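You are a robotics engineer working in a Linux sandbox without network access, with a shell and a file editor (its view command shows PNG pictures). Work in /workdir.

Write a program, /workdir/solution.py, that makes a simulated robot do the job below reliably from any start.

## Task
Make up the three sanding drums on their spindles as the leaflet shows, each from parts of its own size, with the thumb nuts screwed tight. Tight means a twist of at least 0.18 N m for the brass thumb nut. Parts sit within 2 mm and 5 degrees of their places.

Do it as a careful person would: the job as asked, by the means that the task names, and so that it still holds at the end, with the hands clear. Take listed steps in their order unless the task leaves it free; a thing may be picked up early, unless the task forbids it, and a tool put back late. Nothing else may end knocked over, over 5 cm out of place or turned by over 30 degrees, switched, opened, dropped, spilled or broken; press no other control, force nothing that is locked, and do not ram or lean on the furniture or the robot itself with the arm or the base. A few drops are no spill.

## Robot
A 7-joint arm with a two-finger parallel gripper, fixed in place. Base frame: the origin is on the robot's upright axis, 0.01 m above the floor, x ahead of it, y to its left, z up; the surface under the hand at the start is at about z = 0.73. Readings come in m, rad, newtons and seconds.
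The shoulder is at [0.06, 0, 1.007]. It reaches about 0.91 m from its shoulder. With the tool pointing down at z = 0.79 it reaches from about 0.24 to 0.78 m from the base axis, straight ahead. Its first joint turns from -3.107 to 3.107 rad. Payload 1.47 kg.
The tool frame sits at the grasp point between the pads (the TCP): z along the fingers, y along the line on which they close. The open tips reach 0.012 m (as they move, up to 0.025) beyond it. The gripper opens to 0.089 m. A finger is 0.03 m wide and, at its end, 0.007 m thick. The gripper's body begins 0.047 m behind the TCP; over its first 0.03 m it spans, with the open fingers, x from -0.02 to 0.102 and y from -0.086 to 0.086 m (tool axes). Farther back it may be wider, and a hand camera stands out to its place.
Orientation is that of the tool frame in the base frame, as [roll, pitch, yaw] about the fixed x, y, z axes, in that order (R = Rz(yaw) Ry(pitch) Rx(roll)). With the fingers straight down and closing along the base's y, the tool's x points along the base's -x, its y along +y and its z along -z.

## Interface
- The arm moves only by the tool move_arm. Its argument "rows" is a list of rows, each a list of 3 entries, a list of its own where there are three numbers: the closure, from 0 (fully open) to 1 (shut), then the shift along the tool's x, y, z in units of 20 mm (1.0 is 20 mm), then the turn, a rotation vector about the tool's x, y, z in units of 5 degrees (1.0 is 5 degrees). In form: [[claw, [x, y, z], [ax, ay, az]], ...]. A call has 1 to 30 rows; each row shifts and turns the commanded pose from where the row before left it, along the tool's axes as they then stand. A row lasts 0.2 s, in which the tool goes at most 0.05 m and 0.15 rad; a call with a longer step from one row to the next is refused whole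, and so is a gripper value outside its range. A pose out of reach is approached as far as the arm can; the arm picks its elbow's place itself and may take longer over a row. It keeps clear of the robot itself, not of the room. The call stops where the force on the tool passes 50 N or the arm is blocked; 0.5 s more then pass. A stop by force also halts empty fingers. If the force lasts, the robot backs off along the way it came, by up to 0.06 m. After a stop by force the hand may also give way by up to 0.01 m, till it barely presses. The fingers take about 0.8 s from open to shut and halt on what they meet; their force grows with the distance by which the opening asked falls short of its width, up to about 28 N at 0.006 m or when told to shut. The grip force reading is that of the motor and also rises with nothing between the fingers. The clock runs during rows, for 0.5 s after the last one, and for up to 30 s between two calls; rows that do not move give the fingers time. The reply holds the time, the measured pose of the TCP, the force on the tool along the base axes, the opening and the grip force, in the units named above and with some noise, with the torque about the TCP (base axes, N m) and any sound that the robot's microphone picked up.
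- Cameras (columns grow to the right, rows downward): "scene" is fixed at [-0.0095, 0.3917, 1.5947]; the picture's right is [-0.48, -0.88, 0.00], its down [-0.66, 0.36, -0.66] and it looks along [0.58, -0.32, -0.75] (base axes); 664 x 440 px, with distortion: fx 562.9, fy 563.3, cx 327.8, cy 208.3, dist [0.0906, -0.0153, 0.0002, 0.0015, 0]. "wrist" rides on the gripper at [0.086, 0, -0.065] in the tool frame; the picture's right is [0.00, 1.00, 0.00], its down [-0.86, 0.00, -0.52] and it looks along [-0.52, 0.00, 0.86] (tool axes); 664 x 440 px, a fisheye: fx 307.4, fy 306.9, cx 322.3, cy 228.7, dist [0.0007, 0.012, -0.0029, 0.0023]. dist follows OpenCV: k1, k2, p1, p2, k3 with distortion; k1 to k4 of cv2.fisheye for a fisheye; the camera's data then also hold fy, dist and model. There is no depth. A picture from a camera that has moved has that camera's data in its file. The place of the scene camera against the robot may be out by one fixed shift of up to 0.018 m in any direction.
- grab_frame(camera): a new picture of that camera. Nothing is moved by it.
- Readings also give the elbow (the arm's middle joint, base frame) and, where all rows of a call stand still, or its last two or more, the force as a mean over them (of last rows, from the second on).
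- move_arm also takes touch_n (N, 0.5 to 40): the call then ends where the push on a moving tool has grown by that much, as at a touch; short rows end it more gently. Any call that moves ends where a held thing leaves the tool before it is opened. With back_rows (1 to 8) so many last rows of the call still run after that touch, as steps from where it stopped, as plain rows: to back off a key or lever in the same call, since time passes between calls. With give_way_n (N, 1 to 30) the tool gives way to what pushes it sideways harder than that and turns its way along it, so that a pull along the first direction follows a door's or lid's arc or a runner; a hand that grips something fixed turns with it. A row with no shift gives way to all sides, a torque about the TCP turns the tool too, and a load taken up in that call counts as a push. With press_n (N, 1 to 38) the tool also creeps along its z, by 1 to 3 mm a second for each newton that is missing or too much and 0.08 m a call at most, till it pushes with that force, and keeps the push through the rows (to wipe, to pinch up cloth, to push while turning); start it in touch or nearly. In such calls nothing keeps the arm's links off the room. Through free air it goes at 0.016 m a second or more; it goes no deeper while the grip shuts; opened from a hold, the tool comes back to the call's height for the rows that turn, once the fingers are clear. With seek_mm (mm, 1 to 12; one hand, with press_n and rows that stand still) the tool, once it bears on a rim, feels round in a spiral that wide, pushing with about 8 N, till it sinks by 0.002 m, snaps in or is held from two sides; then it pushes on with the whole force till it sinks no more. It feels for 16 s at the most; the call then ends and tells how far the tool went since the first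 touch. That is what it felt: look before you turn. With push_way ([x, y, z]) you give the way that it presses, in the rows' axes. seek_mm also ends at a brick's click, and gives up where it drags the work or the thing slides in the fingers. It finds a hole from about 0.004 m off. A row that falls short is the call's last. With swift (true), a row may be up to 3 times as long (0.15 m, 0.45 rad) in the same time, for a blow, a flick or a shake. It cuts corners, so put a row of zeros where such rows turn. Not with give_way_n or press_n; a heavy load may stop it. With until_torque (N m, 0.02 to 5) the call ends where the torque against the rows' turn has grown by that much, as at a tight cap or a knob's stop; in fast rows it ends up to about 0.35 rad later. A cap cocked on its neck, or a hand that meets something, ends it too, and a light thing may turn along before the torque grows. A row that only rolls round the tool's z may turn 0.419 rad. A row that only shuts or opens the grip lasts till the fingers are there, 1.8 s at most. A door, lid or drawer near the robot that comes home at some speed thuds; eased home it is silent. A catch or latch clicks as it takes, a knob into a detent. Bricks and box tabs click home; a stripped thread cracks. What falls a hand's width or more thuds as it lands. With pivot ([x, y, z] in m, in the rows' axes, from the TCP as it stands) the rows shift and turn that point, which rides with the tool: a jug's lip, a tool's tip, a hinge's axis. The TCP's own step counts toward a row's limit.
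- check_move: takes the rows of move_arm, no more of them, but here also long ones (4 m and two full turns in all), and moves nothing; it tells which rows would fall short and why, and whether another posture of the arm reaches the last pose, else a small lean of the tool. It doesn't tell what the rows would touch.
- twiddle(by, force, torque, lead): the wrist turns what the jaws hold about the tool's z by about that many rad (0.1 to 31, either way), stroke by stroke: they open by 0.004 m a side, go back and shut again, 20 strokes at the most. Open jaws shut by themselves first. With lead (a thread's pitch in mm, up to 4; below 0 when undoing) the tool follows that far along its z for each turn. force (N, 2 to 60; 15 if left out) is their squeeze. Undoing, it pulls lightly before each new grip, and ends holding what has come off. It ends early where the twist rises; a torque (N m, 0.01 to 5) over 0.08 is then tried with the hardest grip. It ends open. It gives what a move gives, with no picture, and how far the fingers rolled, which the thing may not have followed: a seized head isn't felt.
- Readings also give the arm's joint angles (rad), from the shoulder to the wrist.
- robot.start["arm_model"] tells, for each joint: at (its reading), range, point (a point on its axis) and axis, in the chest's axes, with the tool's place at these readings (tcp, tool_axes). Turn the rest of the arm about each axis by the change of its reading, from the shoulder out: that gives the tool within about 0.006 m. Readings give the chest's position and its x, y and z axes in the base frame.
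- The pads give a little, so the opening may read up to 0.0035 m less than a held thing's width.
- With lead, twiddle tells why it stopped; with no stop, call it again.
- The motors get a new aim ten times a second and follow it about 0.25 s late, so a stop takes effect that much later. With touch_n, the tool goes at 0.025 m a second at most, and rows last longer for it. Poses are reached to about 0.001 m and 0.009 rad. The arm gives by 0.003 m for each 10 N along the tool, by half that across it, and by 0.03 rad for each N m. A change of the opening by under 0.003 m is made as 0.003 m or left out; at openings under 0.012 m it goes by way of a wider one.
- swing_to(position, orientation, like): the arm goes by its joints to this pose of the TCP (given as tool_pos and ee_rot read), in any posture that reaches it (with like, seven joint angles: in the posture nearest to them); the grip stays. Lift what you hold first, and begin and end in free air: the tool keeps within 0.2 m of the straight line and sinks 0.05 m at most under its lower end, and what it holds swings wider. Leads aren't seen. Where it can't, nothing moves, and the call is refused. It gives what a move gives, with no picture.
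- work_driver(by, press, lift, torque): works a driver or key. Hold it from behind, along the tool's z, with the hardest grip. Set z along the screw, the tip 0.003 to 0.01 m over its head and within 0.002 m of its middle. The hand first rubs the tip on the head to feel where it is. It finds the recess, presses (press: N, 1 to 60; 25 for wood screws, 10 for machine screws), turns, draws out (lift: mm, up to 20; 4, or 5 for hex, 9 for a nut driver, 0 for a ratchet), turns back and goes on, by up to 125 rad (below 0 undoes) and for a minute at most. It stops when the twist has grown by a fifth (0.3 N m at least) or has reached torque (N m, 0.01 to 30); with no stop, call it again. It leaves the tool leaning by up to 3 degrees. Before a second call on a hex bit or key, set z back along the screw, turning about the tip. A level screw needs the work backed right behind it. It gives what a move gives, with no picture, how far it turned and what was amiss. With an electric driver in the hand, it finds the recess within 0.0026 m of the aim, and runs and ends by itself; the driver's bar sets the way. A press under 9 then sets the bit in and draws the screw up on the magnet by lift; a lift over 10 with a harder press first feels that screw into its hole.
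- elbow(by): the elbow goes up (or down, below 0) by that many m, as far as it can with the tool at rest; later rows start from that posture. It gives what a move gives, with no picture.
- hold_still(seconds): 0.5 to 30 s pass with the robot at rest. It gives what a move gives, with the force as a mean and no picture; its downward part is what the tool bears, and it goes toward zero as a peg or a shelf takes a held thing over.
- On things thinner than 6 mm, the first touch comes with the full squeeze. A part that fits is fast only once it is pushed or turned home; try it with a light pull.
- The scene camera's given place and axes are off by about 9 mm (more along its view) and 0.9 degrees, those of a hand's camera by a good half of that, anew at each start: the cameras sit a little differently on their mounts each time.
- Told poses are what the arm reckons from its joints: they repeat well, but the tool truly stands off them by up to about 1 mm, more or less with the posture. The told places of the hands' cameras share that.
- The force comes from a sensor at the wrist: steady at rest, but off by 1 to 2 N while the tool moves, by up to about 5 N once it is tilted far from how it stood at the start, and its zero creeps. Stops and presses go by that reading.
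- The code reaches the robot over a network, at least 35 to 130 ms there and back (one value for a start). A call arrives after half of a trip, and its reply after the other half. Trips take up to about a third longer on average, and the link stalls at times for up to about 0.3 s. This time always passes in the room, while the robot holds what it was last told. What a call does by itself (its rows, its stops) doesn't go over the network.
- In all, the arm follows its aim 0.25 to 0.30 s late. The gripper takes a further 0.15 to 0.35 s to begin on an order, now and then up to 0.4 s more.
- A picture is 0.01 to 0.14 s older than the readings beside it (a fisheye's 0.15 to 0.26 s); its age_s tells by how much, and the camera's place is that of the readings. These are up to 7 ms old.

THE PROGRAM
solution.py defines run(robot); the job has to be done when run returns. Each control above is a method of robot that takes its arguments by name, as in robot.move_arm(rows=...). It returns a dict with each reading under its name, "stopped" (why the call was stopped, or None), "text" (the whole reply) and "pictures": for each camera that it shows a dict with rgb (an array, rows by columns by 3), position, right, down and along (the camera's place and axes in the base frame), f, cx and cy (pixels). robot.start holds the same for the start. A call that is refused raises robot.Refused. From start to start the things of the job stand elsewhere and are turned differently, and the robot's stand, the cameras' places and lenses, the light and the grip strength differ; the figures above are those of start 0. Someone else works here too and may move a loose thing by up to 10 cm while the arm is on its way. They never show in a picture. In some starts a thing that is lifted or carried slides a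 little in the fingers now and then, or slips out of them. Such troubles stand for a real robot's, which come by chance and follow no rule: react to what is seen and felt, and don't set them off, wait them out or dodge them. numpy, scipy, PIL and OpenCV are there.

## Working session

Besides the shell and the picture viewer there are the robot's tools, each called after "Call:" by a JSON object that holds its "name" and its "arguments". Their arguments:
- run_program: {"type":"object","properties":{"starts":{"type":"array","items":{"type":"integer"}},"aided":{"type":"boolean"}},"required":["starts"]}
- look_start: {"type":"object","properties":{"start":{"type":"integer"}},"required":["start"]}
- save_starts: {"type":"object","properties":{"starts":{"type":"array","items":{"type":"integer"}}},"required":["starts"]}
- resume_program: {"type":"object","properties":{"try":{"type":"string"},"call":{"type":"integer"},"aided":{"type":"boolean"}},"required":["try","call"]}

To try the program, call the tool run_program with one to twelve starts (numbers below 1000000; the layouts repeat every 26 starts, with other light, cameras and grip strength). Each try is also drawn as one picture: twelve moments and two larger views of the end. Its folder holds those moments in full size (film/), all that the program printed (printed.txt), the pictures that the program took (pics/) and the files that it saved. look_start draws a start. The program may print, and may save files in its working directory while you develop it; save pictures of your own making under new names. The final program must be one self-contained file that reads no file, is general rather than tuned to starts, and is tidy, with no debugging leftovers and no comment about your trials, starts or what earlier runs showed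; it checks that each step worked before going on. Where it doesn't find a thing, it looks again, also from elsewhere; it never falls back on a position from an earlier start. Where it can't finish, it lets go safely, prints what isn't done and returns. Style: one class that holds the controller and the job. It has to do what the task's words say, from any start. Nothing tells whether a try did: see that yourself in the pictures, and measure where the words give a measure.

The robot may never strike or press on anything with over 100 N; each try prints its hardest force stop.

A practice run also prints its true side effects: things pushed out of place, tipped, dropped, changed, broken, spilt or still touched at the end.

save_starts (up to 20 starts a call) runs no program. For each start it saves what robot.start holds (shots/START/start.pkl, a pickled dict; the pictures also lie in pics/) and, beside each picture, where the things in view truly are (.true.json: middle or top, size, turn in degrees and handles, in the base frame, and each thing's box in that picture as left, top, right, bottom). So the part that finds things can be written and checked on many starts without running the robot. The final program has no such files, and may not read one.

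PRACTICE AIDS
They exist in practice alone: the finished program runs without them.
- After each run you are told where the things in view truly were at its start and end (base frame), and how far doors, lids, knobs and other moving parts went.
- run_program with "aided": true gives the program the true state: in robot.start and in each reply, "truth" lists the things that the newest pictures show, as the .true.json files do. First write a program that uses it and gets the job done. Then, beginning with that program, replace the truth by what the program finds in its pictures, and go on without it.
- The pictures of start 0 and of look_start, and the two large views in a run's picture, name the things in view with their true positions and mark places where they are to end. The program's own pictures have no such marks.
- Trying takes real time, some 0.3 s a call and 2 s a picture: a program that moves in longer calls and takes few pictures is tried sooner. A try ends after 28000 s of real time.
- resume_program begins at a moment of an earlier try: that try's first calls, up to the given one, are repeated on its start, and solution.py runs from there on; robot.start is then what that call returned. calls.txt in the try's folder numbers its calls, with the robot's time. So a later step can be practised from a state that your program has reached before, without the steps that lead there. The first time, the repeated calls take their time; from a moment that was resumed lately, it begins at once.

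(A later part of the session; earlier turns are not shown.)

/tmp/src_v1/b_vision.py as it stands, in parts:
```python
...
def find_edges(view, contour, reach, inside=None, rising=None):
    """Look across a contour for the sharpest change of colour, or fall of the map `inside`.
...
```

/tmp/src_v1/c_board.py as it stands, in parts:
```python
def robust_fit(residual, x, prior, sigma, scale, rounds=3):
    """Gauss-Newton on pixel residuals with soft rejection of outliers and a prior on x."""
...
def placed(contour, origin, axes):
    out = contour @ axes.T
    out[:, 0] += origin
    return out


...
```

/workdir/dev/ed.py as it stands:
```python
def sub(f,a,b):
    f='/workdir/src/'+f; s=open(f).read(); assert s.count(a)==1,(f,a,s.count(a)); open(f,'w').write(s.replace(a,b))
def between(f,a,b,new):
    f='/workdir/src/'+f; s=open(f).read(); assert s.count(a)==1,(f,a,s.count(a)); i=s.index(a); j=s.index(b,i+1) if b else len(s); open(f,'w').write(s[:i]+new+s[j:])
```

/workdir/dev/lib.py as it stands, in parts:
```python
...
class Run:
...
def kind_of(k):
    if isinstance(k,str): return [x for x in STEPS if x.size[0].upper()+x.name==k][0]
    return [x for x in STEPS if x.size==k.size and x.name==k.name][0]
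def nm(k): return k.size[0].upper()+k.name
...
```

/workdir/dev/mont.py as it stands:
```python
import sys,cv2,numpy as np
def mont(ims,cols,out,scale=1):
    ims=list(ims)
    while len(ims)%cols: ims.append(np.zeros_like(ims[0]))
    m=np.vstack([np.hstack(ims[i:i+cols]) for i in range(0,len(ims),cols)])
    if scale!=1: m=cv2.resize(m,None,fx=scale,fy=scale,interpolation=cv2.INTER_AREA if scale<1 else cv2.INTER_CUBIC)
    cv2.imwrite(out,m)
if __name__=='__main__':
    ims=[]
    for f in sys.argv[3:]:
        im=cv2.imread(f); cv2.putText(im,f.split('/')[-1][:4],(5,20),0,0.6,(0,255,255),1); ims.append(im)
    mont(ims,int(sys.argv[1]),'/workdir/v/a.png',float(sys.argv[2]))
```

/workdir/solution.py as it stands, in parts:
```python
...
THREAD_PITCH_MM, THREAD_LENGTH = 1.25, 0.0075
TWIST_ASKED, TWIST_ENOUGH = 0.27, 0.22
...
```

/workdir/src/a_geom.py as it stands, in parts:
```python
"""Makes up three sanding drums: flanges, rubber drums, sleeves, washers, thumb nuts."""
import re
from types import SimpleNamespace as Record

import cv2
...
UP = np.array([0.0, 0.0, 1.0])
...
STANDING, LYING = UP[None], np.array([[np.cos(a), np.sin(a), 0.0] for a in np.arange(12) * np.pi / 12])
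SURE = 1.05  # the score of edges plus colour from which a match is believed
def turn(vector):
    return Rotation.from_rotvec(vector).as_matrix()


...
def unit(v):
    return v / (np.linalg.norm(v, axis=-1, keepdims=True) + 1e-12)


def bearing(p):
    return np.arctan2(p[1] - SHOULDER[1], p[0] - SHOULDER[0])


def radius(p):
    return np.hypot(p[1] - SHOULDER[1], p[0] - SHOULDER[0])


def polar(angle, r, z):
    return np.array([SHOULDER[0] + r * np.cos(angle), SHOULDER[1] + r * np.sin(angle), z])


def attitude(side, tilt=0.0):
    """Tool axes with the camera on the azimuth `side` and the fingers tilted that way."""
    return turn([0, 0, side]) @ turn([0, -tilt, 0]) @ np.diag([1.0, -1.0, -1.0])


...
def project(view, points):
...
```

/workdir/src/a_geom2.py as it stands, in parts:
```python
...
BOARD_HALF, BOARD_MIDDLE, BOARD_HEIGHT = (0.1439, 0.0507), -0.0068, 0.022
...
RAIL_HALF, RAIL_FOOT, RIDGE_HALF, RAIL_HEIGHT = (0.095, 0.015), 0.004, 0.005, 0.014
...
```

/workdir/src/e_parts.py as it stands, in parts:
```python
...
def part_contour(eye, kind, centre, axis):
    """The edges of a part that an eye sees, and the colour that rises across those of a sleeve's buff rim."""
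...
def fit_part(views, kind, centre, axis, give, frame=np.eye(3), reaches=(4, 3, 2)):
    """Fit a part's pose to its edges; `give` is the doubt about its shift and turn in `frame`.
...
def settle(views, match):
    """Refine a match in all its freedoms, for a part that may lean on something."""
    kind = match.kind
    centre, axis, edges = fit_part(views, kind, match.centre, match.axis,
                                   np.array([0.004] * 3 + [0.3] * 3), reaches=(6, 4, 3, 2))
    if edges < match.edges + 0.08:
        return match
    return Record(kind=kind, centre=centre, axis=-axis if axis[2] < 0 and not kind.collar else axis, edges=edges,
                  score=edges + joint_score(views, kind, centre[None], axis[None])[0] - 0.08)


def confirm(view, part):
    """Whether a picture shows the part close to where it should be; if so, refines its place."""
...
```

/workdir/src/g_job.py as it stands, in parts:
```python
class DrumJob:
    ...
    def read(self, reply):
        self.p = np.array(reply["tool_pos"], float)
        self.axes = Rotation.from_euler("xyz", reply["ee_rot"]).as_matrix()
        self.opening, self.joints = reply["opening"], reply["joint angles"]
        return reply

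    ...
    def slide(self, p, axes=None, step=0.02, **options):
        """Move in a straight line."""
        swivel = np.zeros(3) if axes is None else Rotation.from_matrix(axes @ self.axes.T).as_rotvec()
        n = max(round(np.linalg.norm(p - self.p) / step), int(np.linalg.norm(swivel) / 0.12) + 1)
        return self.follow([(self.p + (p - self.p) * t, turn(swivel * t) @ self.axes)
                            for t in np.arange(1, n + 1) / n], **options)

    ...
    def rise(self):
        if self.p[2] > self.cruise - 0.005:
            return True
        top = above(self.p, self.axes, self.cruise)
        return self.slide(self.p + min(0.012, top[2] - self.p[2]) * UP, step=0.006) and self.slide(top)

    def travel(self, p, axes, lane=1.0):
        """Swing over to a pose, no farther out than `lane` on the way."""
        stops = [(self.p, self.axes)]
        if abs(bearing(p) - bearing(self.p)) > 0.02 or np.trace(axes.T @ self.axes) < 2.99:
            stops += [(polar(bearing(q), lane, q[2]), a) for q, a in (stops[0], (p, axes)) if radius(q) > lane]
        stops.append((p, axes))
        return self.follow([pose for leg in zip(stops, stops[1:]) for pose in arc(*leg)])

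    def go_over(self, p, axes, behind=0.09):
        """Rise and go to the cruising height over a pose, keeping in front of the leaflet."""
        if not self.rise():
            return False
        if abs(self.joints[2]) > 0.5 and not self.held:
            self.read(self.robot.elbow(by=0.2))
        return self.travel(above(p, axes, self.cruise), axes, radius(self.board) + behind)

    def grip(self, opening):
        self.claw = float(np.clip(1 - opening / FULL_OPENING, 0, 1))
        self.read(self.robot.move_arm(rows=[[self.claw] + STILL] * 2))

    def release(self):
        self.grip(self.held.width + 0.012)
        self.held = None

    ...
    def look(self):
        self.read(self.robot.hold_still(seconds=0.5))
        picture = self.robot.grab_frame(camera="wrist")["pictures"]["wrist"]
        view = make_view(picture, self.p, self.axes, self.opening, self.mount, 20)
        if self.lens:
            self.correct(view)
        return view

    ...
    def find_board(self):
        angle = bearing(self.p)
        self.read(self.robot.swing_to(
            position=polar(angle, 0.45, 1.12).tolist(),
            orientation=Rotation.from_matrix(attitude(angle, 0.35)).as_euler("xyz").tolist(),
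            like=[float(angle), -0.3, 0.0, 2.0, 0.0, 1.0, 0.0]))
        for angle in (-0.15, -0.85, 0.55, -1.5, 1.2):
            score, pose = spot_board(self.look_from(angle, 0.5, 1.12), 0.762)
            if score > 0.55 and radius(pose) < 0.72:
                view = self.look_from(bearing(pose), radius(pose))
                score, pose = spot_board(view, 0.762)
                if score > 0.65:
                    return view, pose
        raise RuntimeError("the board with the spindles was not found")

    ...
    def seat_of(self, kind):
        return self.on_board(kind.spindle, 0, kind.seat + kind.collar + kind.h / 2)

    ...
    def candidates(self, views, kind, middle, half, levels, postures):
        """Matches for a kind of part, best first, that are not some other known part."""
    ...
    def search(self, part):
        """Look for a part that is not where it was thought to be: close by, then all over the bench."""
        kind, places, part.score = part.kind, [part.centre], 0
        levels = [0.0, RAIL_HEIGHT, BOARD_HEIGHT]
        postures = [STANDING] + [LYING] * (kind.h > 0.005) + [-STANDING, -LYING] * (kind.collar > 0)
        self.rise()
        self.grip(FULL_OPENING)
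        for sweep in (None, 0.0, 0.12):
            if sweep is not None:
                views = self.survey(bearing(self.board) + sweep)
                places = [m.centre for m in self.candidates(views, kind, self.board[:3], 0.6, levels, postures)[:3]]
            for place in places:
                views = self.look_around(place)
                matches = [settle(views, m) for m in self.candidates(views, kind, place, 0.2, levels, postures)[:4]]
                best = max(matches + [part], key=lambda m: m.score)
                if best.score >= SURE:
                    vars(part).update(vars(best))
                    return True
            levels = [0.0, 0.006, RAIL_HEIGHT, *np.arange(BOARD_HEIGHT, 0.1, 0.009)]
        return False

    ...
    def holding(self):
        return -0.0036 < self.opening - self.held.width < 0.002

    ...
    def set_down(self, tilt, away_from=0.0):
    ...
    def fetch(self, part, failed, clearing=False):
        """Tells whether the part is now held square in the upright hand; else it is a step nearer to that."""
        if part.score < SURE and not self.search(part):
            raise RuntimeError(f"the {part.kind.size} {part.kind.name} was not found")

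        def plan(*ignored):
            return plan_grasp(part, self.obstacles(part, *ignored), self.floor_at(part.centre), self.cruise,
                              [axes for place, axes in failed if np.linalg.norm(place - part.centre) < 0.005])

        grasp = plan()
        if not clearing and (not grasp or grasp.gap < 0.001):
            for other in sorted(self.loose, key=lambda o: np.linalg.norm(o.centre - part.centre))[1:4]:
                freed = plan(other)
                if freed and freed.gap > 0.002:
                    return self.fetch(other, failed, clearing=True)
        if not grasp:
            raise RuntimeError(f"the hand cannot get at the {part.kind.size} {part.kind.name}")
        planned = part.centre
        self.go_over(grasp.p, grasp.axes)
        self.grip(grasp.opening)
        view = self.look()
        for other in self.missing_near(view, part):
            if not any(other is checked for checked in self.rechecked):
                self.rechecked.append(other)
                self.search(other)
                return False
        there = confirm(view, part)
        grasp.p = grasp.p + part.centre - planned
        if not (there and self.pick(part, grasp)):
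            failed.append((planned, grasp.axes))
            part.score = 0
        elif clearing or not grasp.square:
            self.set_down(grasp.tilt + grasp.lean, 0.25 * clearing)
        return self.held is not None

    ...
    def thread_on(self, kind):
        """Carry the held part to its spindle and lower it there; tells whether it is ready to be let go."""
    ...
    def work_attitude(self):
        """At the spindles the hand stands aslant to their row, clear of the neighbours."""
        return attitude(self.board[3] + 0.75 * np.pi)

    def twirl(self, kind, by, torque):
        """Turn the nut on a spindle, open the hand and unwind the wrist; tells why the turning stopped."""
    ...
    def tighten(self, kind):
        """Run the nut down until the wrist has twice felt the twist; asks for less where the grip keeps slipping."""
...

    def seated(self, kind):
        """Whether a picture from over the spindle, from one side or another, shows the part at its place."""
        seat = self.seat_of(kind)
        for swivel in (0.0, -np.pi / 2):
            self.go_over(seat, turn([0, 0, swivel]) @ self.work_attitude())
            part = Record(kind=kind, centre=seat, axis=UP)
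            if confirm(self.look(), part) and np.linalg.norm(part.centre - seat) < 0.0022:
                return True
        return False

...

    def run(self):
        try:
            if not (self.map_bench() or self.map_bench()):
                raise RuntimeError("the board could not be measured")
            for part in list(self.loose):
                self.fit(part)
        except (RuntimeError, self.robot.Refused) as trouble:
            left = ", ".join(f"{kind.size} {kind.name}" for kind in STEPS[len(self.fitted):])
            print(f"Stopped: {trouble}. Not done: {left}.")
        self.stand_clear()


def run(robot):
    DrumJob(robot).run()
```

```bash
cd /workdir && cat > /tmp/t.py <<'E'
exec(open('dev/lib.py').read())
R=Run('015*'); j=R.job; k=j.loose[12].kind
V=R[28:32]
print(k)
for c,a in (([0.4847,-0.0771,0.7414],-UP),([0.4848,-0.077,0.7461],UP),([0.4215,-0.11,0.7461],UP),([0.4214,-0.1102,0.7414],-UP)):
    c=np.array(c)
    o=fit_part(V,k,c,a,np.array([0.003, 0.003, 0, 0, 0, 0.2])); print(o)
    c=o[0]
    for v in V:
        con,ri=part_contour(v.p,k,c,a); uv,n,seen,good=find_edges(v,con,2,rising=ri)
        r=((uv-project(v,con[:,0]))*n).sum(1)
        s=''.join(('.' if abs(x)<0.4 else ('+' if x<0.8 else 'P') if x>0 else ('-' if x>-0.8 else 'M')) if g else ' ' for x,g in zip(r,good))
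        print(s[:32],'|',s[32:48],'|',s[48:], seen.sum(), np.median(r[:32]))
    print()
E
python3 /tmp/t.py
```

```text
namespace(name='nut', size='small', spindle=-0.095, stuff='yellow', r=0.0126, h=0.0103, seat=0.058, bore=0.0049, bevel=0.0, collar=0.0047)
(array([ 0.4848, -0.0771,  0.7414]), array([ 0.,  0., -1.]), np.float64(0.4375))
MM--M--------MM-.-------------M- | ................ | MMM                  MMM 72 -0.6028669863267615
MM------....-........---------MM | ................ | MM        -...        MM 72 -0.47487452669497976
M----.........-.........---M-MMM | ................ | MM         .. -.       M 72 -0.3352859076369126
--MM-----------..---M--------M-- | ................ | MMMM                MMMM 72 -0.6266212151884771

(array([ 0.4848, -0.0771,  0.7461]), array([-0.,  0.,  1.]), np.float64(0.78125))
MMMMMMMMMMMMMMMMMM MMMMMMMMMMMMM | ................ | MMMMMMMMMMM M  MMMMMMMMM 72 -1.855026759903783
--MMMMMMMMMM  MM  MMMMMMMMMMMMMM | ................ | MMMMM              MMMM- 72 -1.9760142250646902
M-MMMMMMMMMMMM MM MMMMMMMMMMMMMM | ................ | MMMMMM              MMMM 72 -1.7303600657197509
MMMMMMMMMMMM MMMMMMMMMMMMMMMMMM- | ................ | --MMMMMMM MMMMMMMMMMMMM- 72 -1.8493345718135115

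(array([ 0.4216, -0.11  ,  0.7461]), array([-0., -0.,  1.]), np.float64(0.7740585774058577))
-M--M---M-M-MMM---MMMMM--M--M--- | +.+...........+. | --M--MMMMMMMMMMMMMM-MMM- 72 -0.7712876801284219
-.---...---M-..........+....-... | .............+.. | MM     +++P++...       M 72 -0.25297348139465564
M-MM-                            |                  |       ..............     23 -0.9964312093619173
--------.----------M--M-MMM-MMMM | ..+++.+.+....... | MM                    MM 72 -0.6976952952585659

(array([ 0.4214, -0.1102,  0.7414]), array([-0.,  0., -1.]), np.float64(0.5267489711934157))
M----.....................------ | ................ | MMMMMMMMMMMMMMMMMMMMMM-- 72 -0.2876270397530859
--..+P+PPPPPPPPPPPPPPPPPPPPPP..- | .+.............. |   -MMMMMMMMMMMMMMMMMM    72 1.3311716105276437
MM-...+                          |                  |     MMMMMMMMMMMMMMMMMM-. 27 -1.0514782860680567
M---....PPPPPPPPPPPPP+++....---M | ..+............. | M     MMMMMMMMMMM      M 72 0.348508583571171
```

```bash
cd /workdir && cat dev/t_conf.py && ls runs && echo BEFORE && python3 dev/t_conf.py '013*' 2>&1 | tail -40
```

```text
exec(open('/workdir/dev/lib.py').read())
import collections
def true_of(v,kind,near):
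    T=[t for t in v.truth or [] if (kind.name if kind.name!='drum' else 'rubber') in t['name'] and (kind.name=='nut' or kind.size in t['name'])]
    return min(T,key=lambda t:np.linalg.norm(t['centre']-near)) if T else None
S=collections.defaultdict(list)
for f in sorted(sum([glob.glob(f'/workdir/runs/{p}/log.pkl') for p in sys.argv[1:]],[])):
    R=Run(f.split('/')[-2]); seen=collections.Counter()
    for i,d in enumerate(R.log):
        for who,k,c,a,ok in d['asks']:
            k=kind_of(k); seen[nm(k)]+=1
            if seen[nm(k)]>9: continue
            v=R[i]; t=true_of(v,k,c)
            if not t or np.linalg.norm(t['centre']-c)>0.006: continue
            tc=np.r_[t['centre'][:2],c[2]]; dist=np.linalg.norm(v.tool_p-c)
            stage=who if who=='seated' else 'hover' if dist>0.09 else 'near' if dist>0.03 else 'shut'
            toward=unit((v.p-c)*[1,1,0]); row=[]
            for reaches in ((6,4,3,2),(2,2,2)):
                cc,ax,e=fit_part([v],k,tc,a,np.array([0.003,0.003,0,0,0,0.1]),reaches=reaches)
                row+=[(cc-tc)@toward*1000,e]
            col=colour_score(v,k,cc[None],ax[None]); S[k.name,stage].append(row+[col[0][0],col[1][0]])
for key in sorted(S):
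    a=np.array(S[key]); print('%-7s %-7s n=%2d'%(*key,len(a)),' | '.join('bias %5.2f sd %.2f max %.1f edges %.2f min %.2f'%(a[:,j].mean(),a[:,j].std(),np.abs(a[:,j]).max(),a[:,j+1].mean(),a[:,j+1].min()) for j in (0,2)),'colour min %.2f'%a[a[:,5]>0.3,4].min(initial=9))
003_start1
004_start0
005_start0
006_start10
006_start12
006_start24
007_start11
008_start11
009_start11
010_start11
011_start10
011_start12
012_start10
012_start12
012_start24
012_start8
013_start10
013_start15
013_start2
013_start20
013_start8
014_start10
015_start10
BEFORE
drum    hover   n=20 bias  0.16 sd 0.60 max 1.3 edges 0.82 min 0.54 | bias  0.10 sd 0.59 max 1.4 edges 0.81 min 0.59 colour min 0.80
drum    near    n=18 bias  0.15 sd 0.53 max 1.0 edges 0.80 min 0.51 | bias  0.13 sd 0.52 max 1.0 edges 0.80 min 0.54 colour min 0.52
drum    seated  n=12 bias  0.04 sd 0.43 max 0.7 edges 0.74 min 0.64 | bias  0.04 sd 0.42 max 0.7 edges 0.73 min 0.63 colour min 0.66
flange  hover   n=22 bias -0.07 sd 0.45 max 0.9 edges 0.92 min 0.62 | bias -0.08 sd 0.46 max 0.9 edges 0.93 min 0.67 colour min 0.95
flange  near    n=21 bias -0.19 sd 0.40 max 0.9 edges 0.81 min 0.67 | bias -0.20 sd 0.39 max 0.9 edges 0.80 min 0.67 colour min 0.87
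flange  seated  n=15 bias -0.21 sd 0.47 max 1.1 edges 0.86 min 0.76 | bias -0.21 sd 0.47 max 1.1 edges 0.85 min 0.78 colour min 0.75
nut     hover   n=15 bias  0.34 sd 0.40 max 1.0 edges 0.74 min 0.53 | bias  0.36 sd 0.38 max 1.0 edges 0.74 min 0.49 colour min 0.90
nut     near    n=14 bias -0.01 sd 0.37 max 0.8 edges 0.78 min 0.66 | bias -0.01 sd 0.37 max 0.8 edges 0.79 min 0.67 colour min 0.92
nut     seated  n=12 bias  0.22 sd 0.43 max 1.0 edges 0.64 min 0.51 | bias  0.23 sd 0.41 max 0.9 edges 0.64 min 0.54 colour min 0.89
sleeve  hover   n=14 bias  0.14 sd 0.46 max 0.9 edges 0.91 min 0.86 | bias  0.14 sd 0.47 max 0.9 edges 0.91 min 0.86 colour min 0.54
sleeve  near    n=14 bias -0.10 sd 0.45 max 1.0 edges 0.99 min 0.95 | bias -0.09 sd 0.44 max 1.0 edges 0.99 min 0.94 colour min 0.85
sleeve  seated  n=12 bias -0.07 sd 0.43 max 0.7 edges 0.65 min 0.59 | bias -0.01 sd 0.39 max 0.7 edges 0.67 min 0.41 colour min 0.76
washer  hover   n=14 bias -0.01 sd 0.63 max 1.1 edges 1.00 min 0.97 | bias -0.01 sd 0.63 max 1.1 edges 1.00 min 0.97 colour min 0.87
washer  near    n=14 bias -0.07 sd 0.42 max 0.7 edges 0.92 min 0.76 | bias -0.07 sd 0.42 max 0.7 edges 0.91 min 0.76 colour min 0.04
washer  seated  n=12 bias -0.08 sd 0.37 max 0.8 edges 0.88 min 0.65 | bias -0.07 sd 0.38 max 0.8 edges 0.91 min 0.67 colour min 0.73
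```

```bash
cd /workdir && sed -n 55,115p src/e_parts.py; cat dev/t_dims.py
```

```text
        weight = weight * unit(view.p - centres)[:, 2] ** (4 if len(views) > 1 else 0)
        total, count = total + score * weight, count + weight
    return total / (count + 0.05)


def part_contour(eye, kind, centre, axis):
    """The edges of a part that an eye sees, and the colour that rises across those of a sleeve's buff rim."""
    a, u, v, half = facing(eye, centre, axis, kind.r)
    top, foot = (centre + s * (kind.h / 2 - kind.bevel) * a for s in (1, -1))
    near, far = np.linspace(-half, half, 24), np.linspace(half, 2 * np.pi - half, 32)
    wall = kind.h * np.linalg.norm(np.cross(unit(eye - centre), a)) / np.linalg.norm(eye - centre)
    thin = kind.name == "washer"
    edges, rim, rising = [], [], []
    if kind.name == "sleeve":
        rim.append(circle(top, u, v, kind.bore, far))
        rising += [[2.2, 0.0, -2.0]] * len(far)
    else:
        hole = np.linspace(-1.7, 1.7, 10) if thin else np.arange(16) * np.pi / 8
        mouth = top + kind.collar * a * (a @ axis < 0)
        edges += [circle(top, u, v, kind.r, far), circle(mouth, u, v, kind.bore, hole)]
    if kind.collar and abs(unit(eye - centre) @ axis) < 0.5:
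        end = centre - (kind.h / 2 + kind.collar) * axis
        edges.append(circle(end, u, v, COLLAR_RADIUS, (far if a @ axis < 0 else near)[4:-4]))
    if half > 0:
        edges.append(circle(top if thin else foot, u, v, kind.r, near))
    if half > 0 and wall > 0.02 and not thin:
        side = [np.cos(half) * u + s * np.sin(half) * v for s in (-1, 1)]
        edges += [line(foot + kind.r * s, top + kind.r * s, s, int(1 + kind.h / 0.004)) for s in side]
        if kind.name == "sleeve":
            rim.append(circle(top, u, v, kind.r - 0.0003, 0.8 * near) * [[1], [1], [-1]])
            rising += [[0.6, 0.6, 0.6]] * len(near)
        else:
            edges.append(circle(top, u, v, kind.r, 0.7 * near[::2]))
    contour = np.concatenate(rim + edges)
    return contour, np.array(rising + [[0.0] * 3] * (len(contour) - len(rising)))


def fit_part(views, kind, centre, axis, give, frame=np.eye(3), reaches=(4, 3, 2)):
    """Fit a part's pose to its edges; `give` is the doubt about its shift and turn in `frame`.

    Gives the centre, the axis and the share of its outline that lies on edges.
    """
    x = np.zeros(6)
    for reach in reaches:
        found = []
        origin, axes = centre + frame @ x[:3], turn(frame @ x[3:])
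        for view in views:
            contour, rising = part_contour((view.p - origin) @ axes, kind, np.zeros(3), axis)
            uv, normal, seen, good = find_edges(view, placed(contour, origin, axes), reach, rising=rising)
            found.append((view, contour[good, 0], uv[good], normal[good], seen.sum()))

        def residual(x):
            origin, axes = centre + frame @ x[:3], turn(frame @ x[3:])
            return np.concatenate([((project(view, origin + points @ axes.T) - uv) * normal).sum(1)
                                   for view, points, uv, normal, _ in found])

        x = robust_fit(residual, x, np.zeros(6), np.maximum(give, 1e-6), 0.4 * reach)
    agreement = (np.abs(residual(x)) < 0.8).sum() / max(sum(f[4] for f in found), 30)
    return centre + frame @ x[:3], turn(frame @ x[3:]) @ axis, agreement


exec(open('/workdir/dev/lib.py').read())
R={}
for st in (10,12,24):
    V=load_log(f'/workdir/runs/006_start{st}/log.pkl',margin=20)
    s2,p2=spot_board(V[-4],0.762)
    pose,m,ag=calibrate(V,p2); z0=pose[2]-0.022; o,A=board_frame(pose); print(pose,m*1000,ag)
    for v in V: aim_view(v,m); mask_hand(v,1)
    G=plane_grid(np.zeros(3),0.56,0.004).reshape(-1,3); G=G[np.abs(G[:,1])<0.38]@A.T+o
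    def meas(v,C,rim=None):
        uv,n,seen,good=find_edges(v,C,2,brighter=rim)
        e=((uv-project(v,C[:,0]))*n).sum(1); g=((project(v,C[:,0]+0.001*C[:,2])-project(v,C[:,0]))*n).sum(1)
        return e/g,good
    for v in V[-7:]:
        C=placed(board_contour((v.p-o)@A,False),o,A); e,good=meas(v,C); i=np.arange(len(C))
        for nm,sel in (('hy',i<32),('hx',(i>=32)&(i<48)),('ly',(i>=48)&(i<96)),('lx',(i>=96)&(i<102)),('scr',(i>=102)&(i<142)),('sp',(i>=142)&((i-142)%34<24)),('tip',(i>=142)&((i-142)%34>=24))): R.setdefault('board',{}).setdefault(nm,[]).extend(e[sel&good])
    for k in FLANGES+DRUMS+SLEEVES+WASHERS+NUTS[:1]:
        G[:,2]=z0+k.h/2+(RAIL_HEIGHT if k.name=='washer' else 0)
        M=search_part(V,k,G,UP[None],6); c=M[0].centre; D=R.setdefault(k.size[0]+k.name,{}); D.setdefault('e',[]).append(M[0].edges)
        for v in V:
            if np.linalg.norm(v.p-c)>0.42: continue
            C,rim=part_contour(v.p,k,c,UP); e,good=meas(v,C,rim)
            hole=np.linalg.norm((C[:,0]-c)[:,:2],axis=1)<k.r-0.001; top=C[:,0,2]>c[2]+k.h/2-1e-5; foot=C[:,0,2]<c[2]-k.h/2+1e-5
            for nm,sel in (('top',top&~hole),('side',~top&~foot),('foot',foot),('hole',hole)): D.setdefault(nm,[]).extend(e[sel&good])
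for k,D in R.items(): print(k,{a:round(float(np.median(b)),2) for a,b in D.items() if b})
```

```bash
cd /workdir && python3 - <<'E'
import sys; sys.path.insert(0,'dev')
from ed import *
between('e_parts.py',"    x = np.zeros(6)\n    for reach in reaches:","def search_part",'''    def pose(x):
        swing = frame @ x[3:]
        return centre + frame @ x[:3], turn(swing - (swing @ axis) * axis)

    def residual(x):
        origin, axes = pose(x)
        return np.concatenate([((project(view, origin + points @ axes.T) - uv) * normal).sum(1)
                               for view, points, uv, normal, _ in found])

    x = np.zeros(6)
    for reach in reaches:
        found = []
        origin, axes = pose(x)
        for view in views:
            contour, rising = part_contour((view.p - origin) @ axes, kind, np.zeros(3), axis)
            uv, normal, seen, good = find_edges(view, placed(contour, origin, axes), reach, rising=rising)
            found.append((view, contour[good, 0], uv[good], normal[good], seen.sum()))
        x = robust_fit(residual, x, np.zeros(6), np.maximum(give, 1e-6), 0.4 * reach)
    origin, axes = pose(x)
    return origin, axes @ axis, (np.abs(residual(x)) < 0.8).sum() / max(sum(f[4] for f in found), 30)


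''')
E
python3 dev/t_conf.py '013*' 2>&1 | tail -40
cat > dev/t_dims2.py <<'E'
exec(open('/workdir/dev/lib.py').read())
import collections
S=collections.defaultdict(lambda: collections.defaultdict(list))
for f in sorted(sum([glob.glob(f'/workdir/runs/{p}/log.pkl') for p in sys.argv[1:]],[])):
    R=Run(f.split('/')[-2]); seen=collections.Counter()
    for i,d in enumerate(R.log):
        for who,k,c,a,ok in d['asks']:
            k=kind_of(k); seen[nm(k)]+=1
            if seen[nm(k)]>6 or not ok or a[2]<0.99: continue
            v=R[i]; dist=np.linalg.norm(v.tool_p-c)
            stage=who if who=='seated' else 'hover' if dist>0.09 else 'near'
            c,ax,e=fit_part([v],k,c,a,np.array([0.003,0.003,0,0,0,0.1]),reaches=(4,3,2))
            C,ri=part_contour(v.p,k,c,UP); uv,n,sn,good=find_edges(v,C,3,rising=ri)
            e=((uv-project(v,C[:,0]))*n).sum(1); g=((project(v,C[:,0]+0.001*C[:,2])-project(v,C[:,0]))*n).sum(1)
            hole=np.linalg.norm((C[:,0]-c)[:,:2],axis=1)<k.r-0.001; top=C[:,0,2]>c[2]+k.h/2-k.bevel-1e-5; foot=C[:,0,2]<c[2]-k.h/2+k.bevel+1e-5
            tow=(unit((C[:,0]-c)*[1,1,0])@unit((v.p-c)*[1,1,0]))
            for name,sel in (('topfar',top&~hole&(tow<-0.6)),('topside',top&~hole&(abs(tow)<0.4)),('topnear',top&~hole&(tow>0.7)),('side',~top&~foot),('foot',foot&(tow>0.8)),('footside',foot&(tow<0.7)),('hole',hole)):
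                S[k.name,stage][name].extend(np.c_[e/g,e][sel&good])
for key in sorted(S): print('%-7s %-7s'%key,' '.join('%s %.2f(%.1fpx)'%(a,*np.median(b,0)) for a,b in S[key].items() if len(b)>5))
E
python3 dev/t_dims2.py '013*'
```

```text
drum    hover   n=20 bias  0.14 sd 0.59 max 1.3 edges 0.82 min 0.54 | bias  0.09 sd 0.58 max 1.4 edges 0.81 min 0.59 colour min 0.80
drum    near    n=18 bias  0.11 sd 0.52 max 0.9 edges 0.79 min 0.51 | bias  0.09 sd 0.50 max 0.8 edges 0.80 min 0.54 colour min 0.52
drum    seated  n=12 bias  0.02 sd 0.43 max 0.7 edges 0.73 min 0.62 | bias  0.02 sd 0.42 max 0.7 edges 0.73 min 0.63 colour min 0.66
flange  hover   n=22 bias -0.08 sd 0.46 max 0.9 edges 0.92 min 0.64 | bias -0.08 sd 0.46 max 0.9 edges 0.93 min 0.67 colour min 0.95
flange  near    n=21 bias -0.35 sd 0.42 max 1.2 edges 0.71 min 0.46 | bias -0.32 sd 0.38 max 1.1 edges 0.72 min 0.49 colour min 0.87
flange  seated  n=15 bias -0.24 sd 0.48 max 1.1 edges 0.85 min 0.76 | bias -0.25 sd 0.48 max 1.1 edges 0.85 min 0.78 colour min 0.75
nut     hover   n=15 bias  0.39 sd 0.39 max 1.0 edges 0.70 min 0.47 | bias  0.38 sd 0.40 max 1.0 edges 0.69 min 0.46 colour min 0.89
nut     near    n=14 bias -0.03 sd 0.37 max 0.8 edges 0.76 min 0.59 | bias -0.03 sd 0.37 max 0.8 edges 0.76 min 0.58 colour min 0.92
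nut     seated  n=12 bias  0.22 sd 0.43 max 1.0 edges 0.64 min 0.53 | bias  0.23 sd 0.41 max 0.9 edges 0.64 min 0.54 colour min 0.89
sleeve  hover   n=14 bias  0.11 sd 0.47 max 1.0 edges 0.90 min 0.85 | bias  0.13 sd 0.43 max 0.7 edges 0.89 min 0.81 colour min 0.54
sleeve  near    n=14 bias -0.05 sd 0.44 max 1.0 edges 0.99 min 0.94 | bias -0.05 sd 0.44 max 1.0 edges 0.99 min 0.94 colour min 0.84
sleeve  seated  n=12 bias  0.11 sd 0.38 max 0.8 edges 0.67 min 0.60 | bias  0.11 sd 0.38 max 0.8 edges 0.68 min 0.61 colour min 0.75
washer  hover   n=14 bias -0.01 sd 0.63 max 1.1 edges 1.00 min 0.97 | bias -0.01 sd 0.63 max 1.1 edges 1.00 min 0.97 colour min 0.87
washer  near    n=14 bias -0.02 sd 0.40 max 0.6 edges 0.95 min 0.77 | bias -0.02 sd 0.40 max 0.6 edges 0.94 min 0.74 colour min 0.05
washer  seated  n=12 bias -0.05 sd 0.37 max 0.7 edges 0.90 min 0.70 | bias -0.06 sd 0.37 max 0.7 edges 0.91 min 0.67 colour min 0.73
drum    hover   topfar -0.13(-0.2px) topside -0.03(-0.0px) topnear -0.04(-0.1px) side 0.04(0.1px) foot -0.20(-0.3px) footside -0.10(-0.1px) hole 0.68(1.0px)
drum    near    topfar -0.25(-0.4px) topside -0.07(-0.2px) topnear 0.06(0.1px) side 0.03(0.1px) foot -0.32(-0.6px) footside -0.08(-0.2px) hole 0.08(0.2px)
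drum    seated  topfar -0.20(-0.3px) topside 0.00(0.0px) topnear 0.09(0.1px) side 0.11(0.2px) foot -0.27(-0.4px) footside -0.08(-0.1px) hole -0.58(-1.0px)
flange  hover   topfar -0.11(-0.1px) topside 0.05(0.1px) foot -0.23(-0.3px) footside 0.00(0.0px) hole 0.09(0.1px)
flange  near    topfar -0.41(-0.6px) topside -0.03(-0.1px) topnear -0.02(-0.0px) side -0.16(-0.4px) foot -0.09(-0.2px) footside -0.06(-0.1px) hole 0.26(0.5px)
flange  seated  topfar -0.12(-0.2px) topside 0.06(0.1px) foot -0.14(-0.2px) footside -0.01(-0.0px) hole 0.48(0.7px)
nut     hover   topfar -0.19(-0.2px) topside -0.53(-0.7px) foot -0.15(-0.2px) footside -1.86(-2.5px) hole 0.09(0.1px)
nut     near    topfar -0.09(-0.1px) topside -0.07(-0.2px) topnear -0.70(-1.4px) side 0.02(0.1px) foot -0.08(-0.2px) footside -0.06(-0.1px) hole 0.07(0.2px)
nut     seated  topfar -0.11(-0.2px) topside 0.06(0.1px) topnear -0.76(-1.4px) side 0.19(0.4px) foot -0.18(-0.3px) footside 0.06(0.1px) hole 0.18(0.3px)
sleeve  hover   topnear -0.05(-0.1px) side -0.11(-0.1px) foot -0.14(-0.2px) footside -0.03(-0.0px) hole -0.11(-0.1px)
sleeve  near    topnear -0.04(-0.1px) side 0.08(0.2px) foot -0.02(-0.0px) footside 0.03(0.1px) hole 0.03(0.1px)
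sleeve  seated  topnear -0.08(-0.1px) side 0.12(0.2px) foot -0.09(-0.1px) footside 1.22(1.8px) hole 0.16(0.3px)
washer  hover   topfar 0.02(0.0px) topside 0.00(0.0px) topnear -0.02(-0.0px) hole 0.12(0.2px)
washer  near    topfar 0.17(0.3px) topside 0.10(0.2px) topnear 0.15(0.3px) hole 0.01(0.0px)
washer  seated  topfar 0.12(0.2px) topside 0.09(0.2px) topnear 0.06(0.1px) hole 0.02(0.0px)
```

```bash
cd /workdir && cat > /tmp/t.py <<'E'
exec(open('dev/lib.py').read())
R=Run('015*'); j=R.job; k=j.loose[12].kind
for rng,place in ((slice(21,25),[0.489,-0.08,0.749]),(slice(28,32),[0.485,-0.077,0.741]),(slice(28,32),[0.422,-0.111,0.741])):
    V=R[rng]
    if place[0]<0.45: j.loose=[]
    ms=j.candidates(V,k,np.array(place),0.03,[0,RAIL_HEIGHT,BOARD_HEIGHT],[STANDING,LYING,-STANDING,-LYING])
    for m in ms[:4]:
        s=settle(V,m); print(m.centre,m.axis,'%.2f %.2f'%(m.edges,m.score),'->',s.centre,s.axis,'%.2f %.2f'%(s.edges,s.score))
    print()
E
python3 /tmp/t.py
```

```text
[ 0.4879 -0.0779  0.7489] [-0.3866  0.9223  0.    ] 0.60 1.38 -> [ 0.4879 -0.0779  0.7489] [-0.3866  0.9223  0.    ] 0.60 1.38
[ 0.4879 -0.078   0.7489] [ 0.3704 -0.9289 -0.    ] 0.50 1.28 -> [ 0.4879 -0.078   0.7489] [ 0.3704 -0.9289 -0.    ] 0.50 1.28
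[ 0.4884 -0.0768  0.7414] [ 0. -0. -1.] 0.31 0.89 -> [ 0.4884 -0.0768  0.7414] [ 0. -0. -1.] 0.31 0.89
[ 0.4875 -0.0759  0.7461] [-0.  0.  1.] 0.34 0.87 -> [ 0.4875 -0.0759  0.7461] [-0.  0.  1.] 0.34 0.87

[ 0.4847 -0.0771  0.7414] [-0. -0. -1.] 0.62 1.54 -> [ 0.4847 -0.0771  0.7414] [-0. -0. -1.] 0.62 1.54
[ 0.4848 -0.0771  0.7461] [-0.  0.  1.] 0.26 1.18 -> [ 0.4858 -0.0783  0.7449] [-0.158   0.2077  0.9654] 0.52 1.33
[ 0.4861 -0.078   0.7489] [ 0.2573  0.9663 -0.    ] 0.30 0.92 -> [ 0.4861 -0.078   0.7489] [ 0.2573  0.9663 -0.    ] 0.30 0.92
[ 0.4849 -0.0772  0.7554] [-0.  0. -1.] 0.35 0.90 -> [ 0.4849 -0.0772  0.7554] [-0.  0. -1.] 0.35 0.90

[ 0.4216 -0.1101  0.7461] [-0. -0.  1.] 0.60 1.52 -> [ 0.4215 -0.1099  0.7454] [-0.0472 -0.0958  0.9943] 0.74 1.58
[ 0.4214 -0.1102  0.7414] [-0.  0. -1.] 0.52 1.40 -> [ 0.4207 -0.1103  0.7439] [-0.0938 -0.0023 -0.9956] 0.65 1.46
[ 0.4206 -0.1108  0.7554] [ 0.  0. -1.] 0.32 1.05 -> [ 0.421  -0.1109  0.7567] [ 0.0254  0.0409 -0.9988] 0.46 1.10
[ 0.4217 -0.11    0.7601] [-0. -0.  1.] 0.35 0.99 -> [ 0.4212 -0.1109  0.7569] [-0.0142  0.0093  0.9999] 0.45 1.07
```

```bash
cd /workdir && python3 - <<'E'
import sys; sys.path.insert(0,'dev')
from ed import *
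sub('e_parts.py',"    if edges < match.edges + 0.08:\n","    if edges < match.edges + 0.08 or axis @ match.axis > 0.99 and abs(centre[2] - match.centre[2]) < 0.0015:\n")
sub('a_geom.py',"import re\n","import re\nfrom contextlib import suppress\n")
sub('g_job.py',"""            self.read(self.robot.elbow(by=0.2))
""","""            with suppress(self.robot.Refused):
                self.read(self.robot.elbow(by=0.2))
""")
sub('g_job.py',"""        self.read(self.robot.swing_to(
            position=polar(angle, 0.45, 1.12).tolist(),
            orientation=Rotation.from_matrix(attitude(angle, 0.35)).as_euler("xyz").tolist(),
            like=[float(angle), -0.3, 0.0, 2.0, 0.0, 1.0, 0.0]))
""","""        with suppress(self.robot.Refused):
            self.read(self.robot.swing_to(
                position=polar(angle, 0.45, 1.12).tolist(),
                orientation=Rotation.from_matrix(attitude(angle, 0.35)).as_euler("xyz").tolist(),
                like=[float(angle), -0.3, 0.0, 2.0, 0.0, 1.0, 0.0]))
""")
sub('g_job.py',"""        if part.score < SURE and not self.search(part):
            raise RuntimeError(f"the {part.kind.size} {part.kind.name} was not found")

        def plan""","""        def plan""")
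sub('g_job.py',"""        self.go_over(grasp.p, grasp.axes)
        self.grip(grasp.opening)""","""        arrived = self.go_over(grasp.p, grasp.axes)
        self.grip(grasp.opening)""")
sub('g_job.py',"        there = confirm(view, part)\n","        there = arrived and confirm(view, part)\n")
between('g_job.py',"    def seated(self, kind):","    def run(self):",'''    def check_place(self, part, height=0.0):
        """Look from over the spindle, from one side or another, whether the part is that high over its seat."""
        place = self.seat_of(part.kind) + height * UP
        for swivel in (0.0, -np.pi / 2):
            self.go_over(place, turn([0, 0, swivel]) @ self.work_attitude())
            seen = Record(kind=part.kind, centre=place, axis=UP)
            there = confirm(self.look(), seen) and np.linalg.norm(seen.centre - place) < 0.0022
            part.centre, part.axis, part.score = place, UP, SURE * there
            if there:
                return

    def fit(self, part):
        """Bring one part to its place, starting over from wherever a failed attempt leaves it."""
        kind, failed, self.rechecked = part.kind, [], []
        nut, tight = kind.name == "nut", False
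        for _ in range(20):
            if part.score < SURE and not self.search(part):
                raise RuntimeError(f"the {kind.size} {kind.name} was not found")
            *aside, height = part.centre - self.seat_of(kind)
            threaded = np.hypot(*aside) < 0.0025 and part.axis[2] > 0.99
            if threaded and height < 0.002 and (tight or not nut):
                self.loose = [other for other in self.loose if other is not part]
                self.fitted.append(part)
                return
            if threaded and nut and height < THREAD_LENGTH + 0.003:
                if tight:
                    self.twirl(kind, -12, 2 * TWIST_ASKED)
                tight = self.tighten(kind)
                self.check_place(part)
            elif self.fetch(part, failed):
                if self.thread_on(kind) or not self.holding():
                    self.release()
                    self.check_place(part, THREAD_LENGTH * nut)
                    tight = False
                else:
                    self.set_down(0.0)
        raise RuntimeError(f"the {kind.size} {kind.name} could not be fitted")

    def stand_clear(self):
        """Put down whatever is still held, and draw the hand back from the work."""
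        if self.held:
            self.slide(np.append(self.p[:2], self.table), step=0.004, touch_n=3)
            self.release()
        if self.cruise and self.rise():
            self.travel(polar(bearing(self.p), 0.42, 1.05), attitude(bearing(self.p)), radius(self.board))

''')
sub('g_job.py',"""        self.stand_clear()


def run""","""        with suppress(self.robot.Refused):
            self.stand_clear()


def run""")
sub('g_job.py',"        levels = [0.0, RAIL_HEIGHT, BOARD_HEIGHT]\n","        levels = {0.0, RAIL_HEIGHT, BOARD_HEIGHT, BOARD_HEIGHT + kind.seat, BOARD_HEIGHT + kind.seat + THREAD_LENGTH}\n")
sub('g_job.py',"            levels = [0.0, 0.006, RAIL_HEIGHT, *np.arange(BOARD_HEIGHT, 0.1, 0.009)]\n","            levels |= {0.006, *np.arange(BOARD_HEIGHT, 0.1, 0.009)}\n")
E
sed -i "s/who=='seated'/who in('seated','check_place')/" dev/t_conf.py dev/t_dims2.py
cat src/*.py dev/spy.py > solution.py
```

```text
(no output)
```

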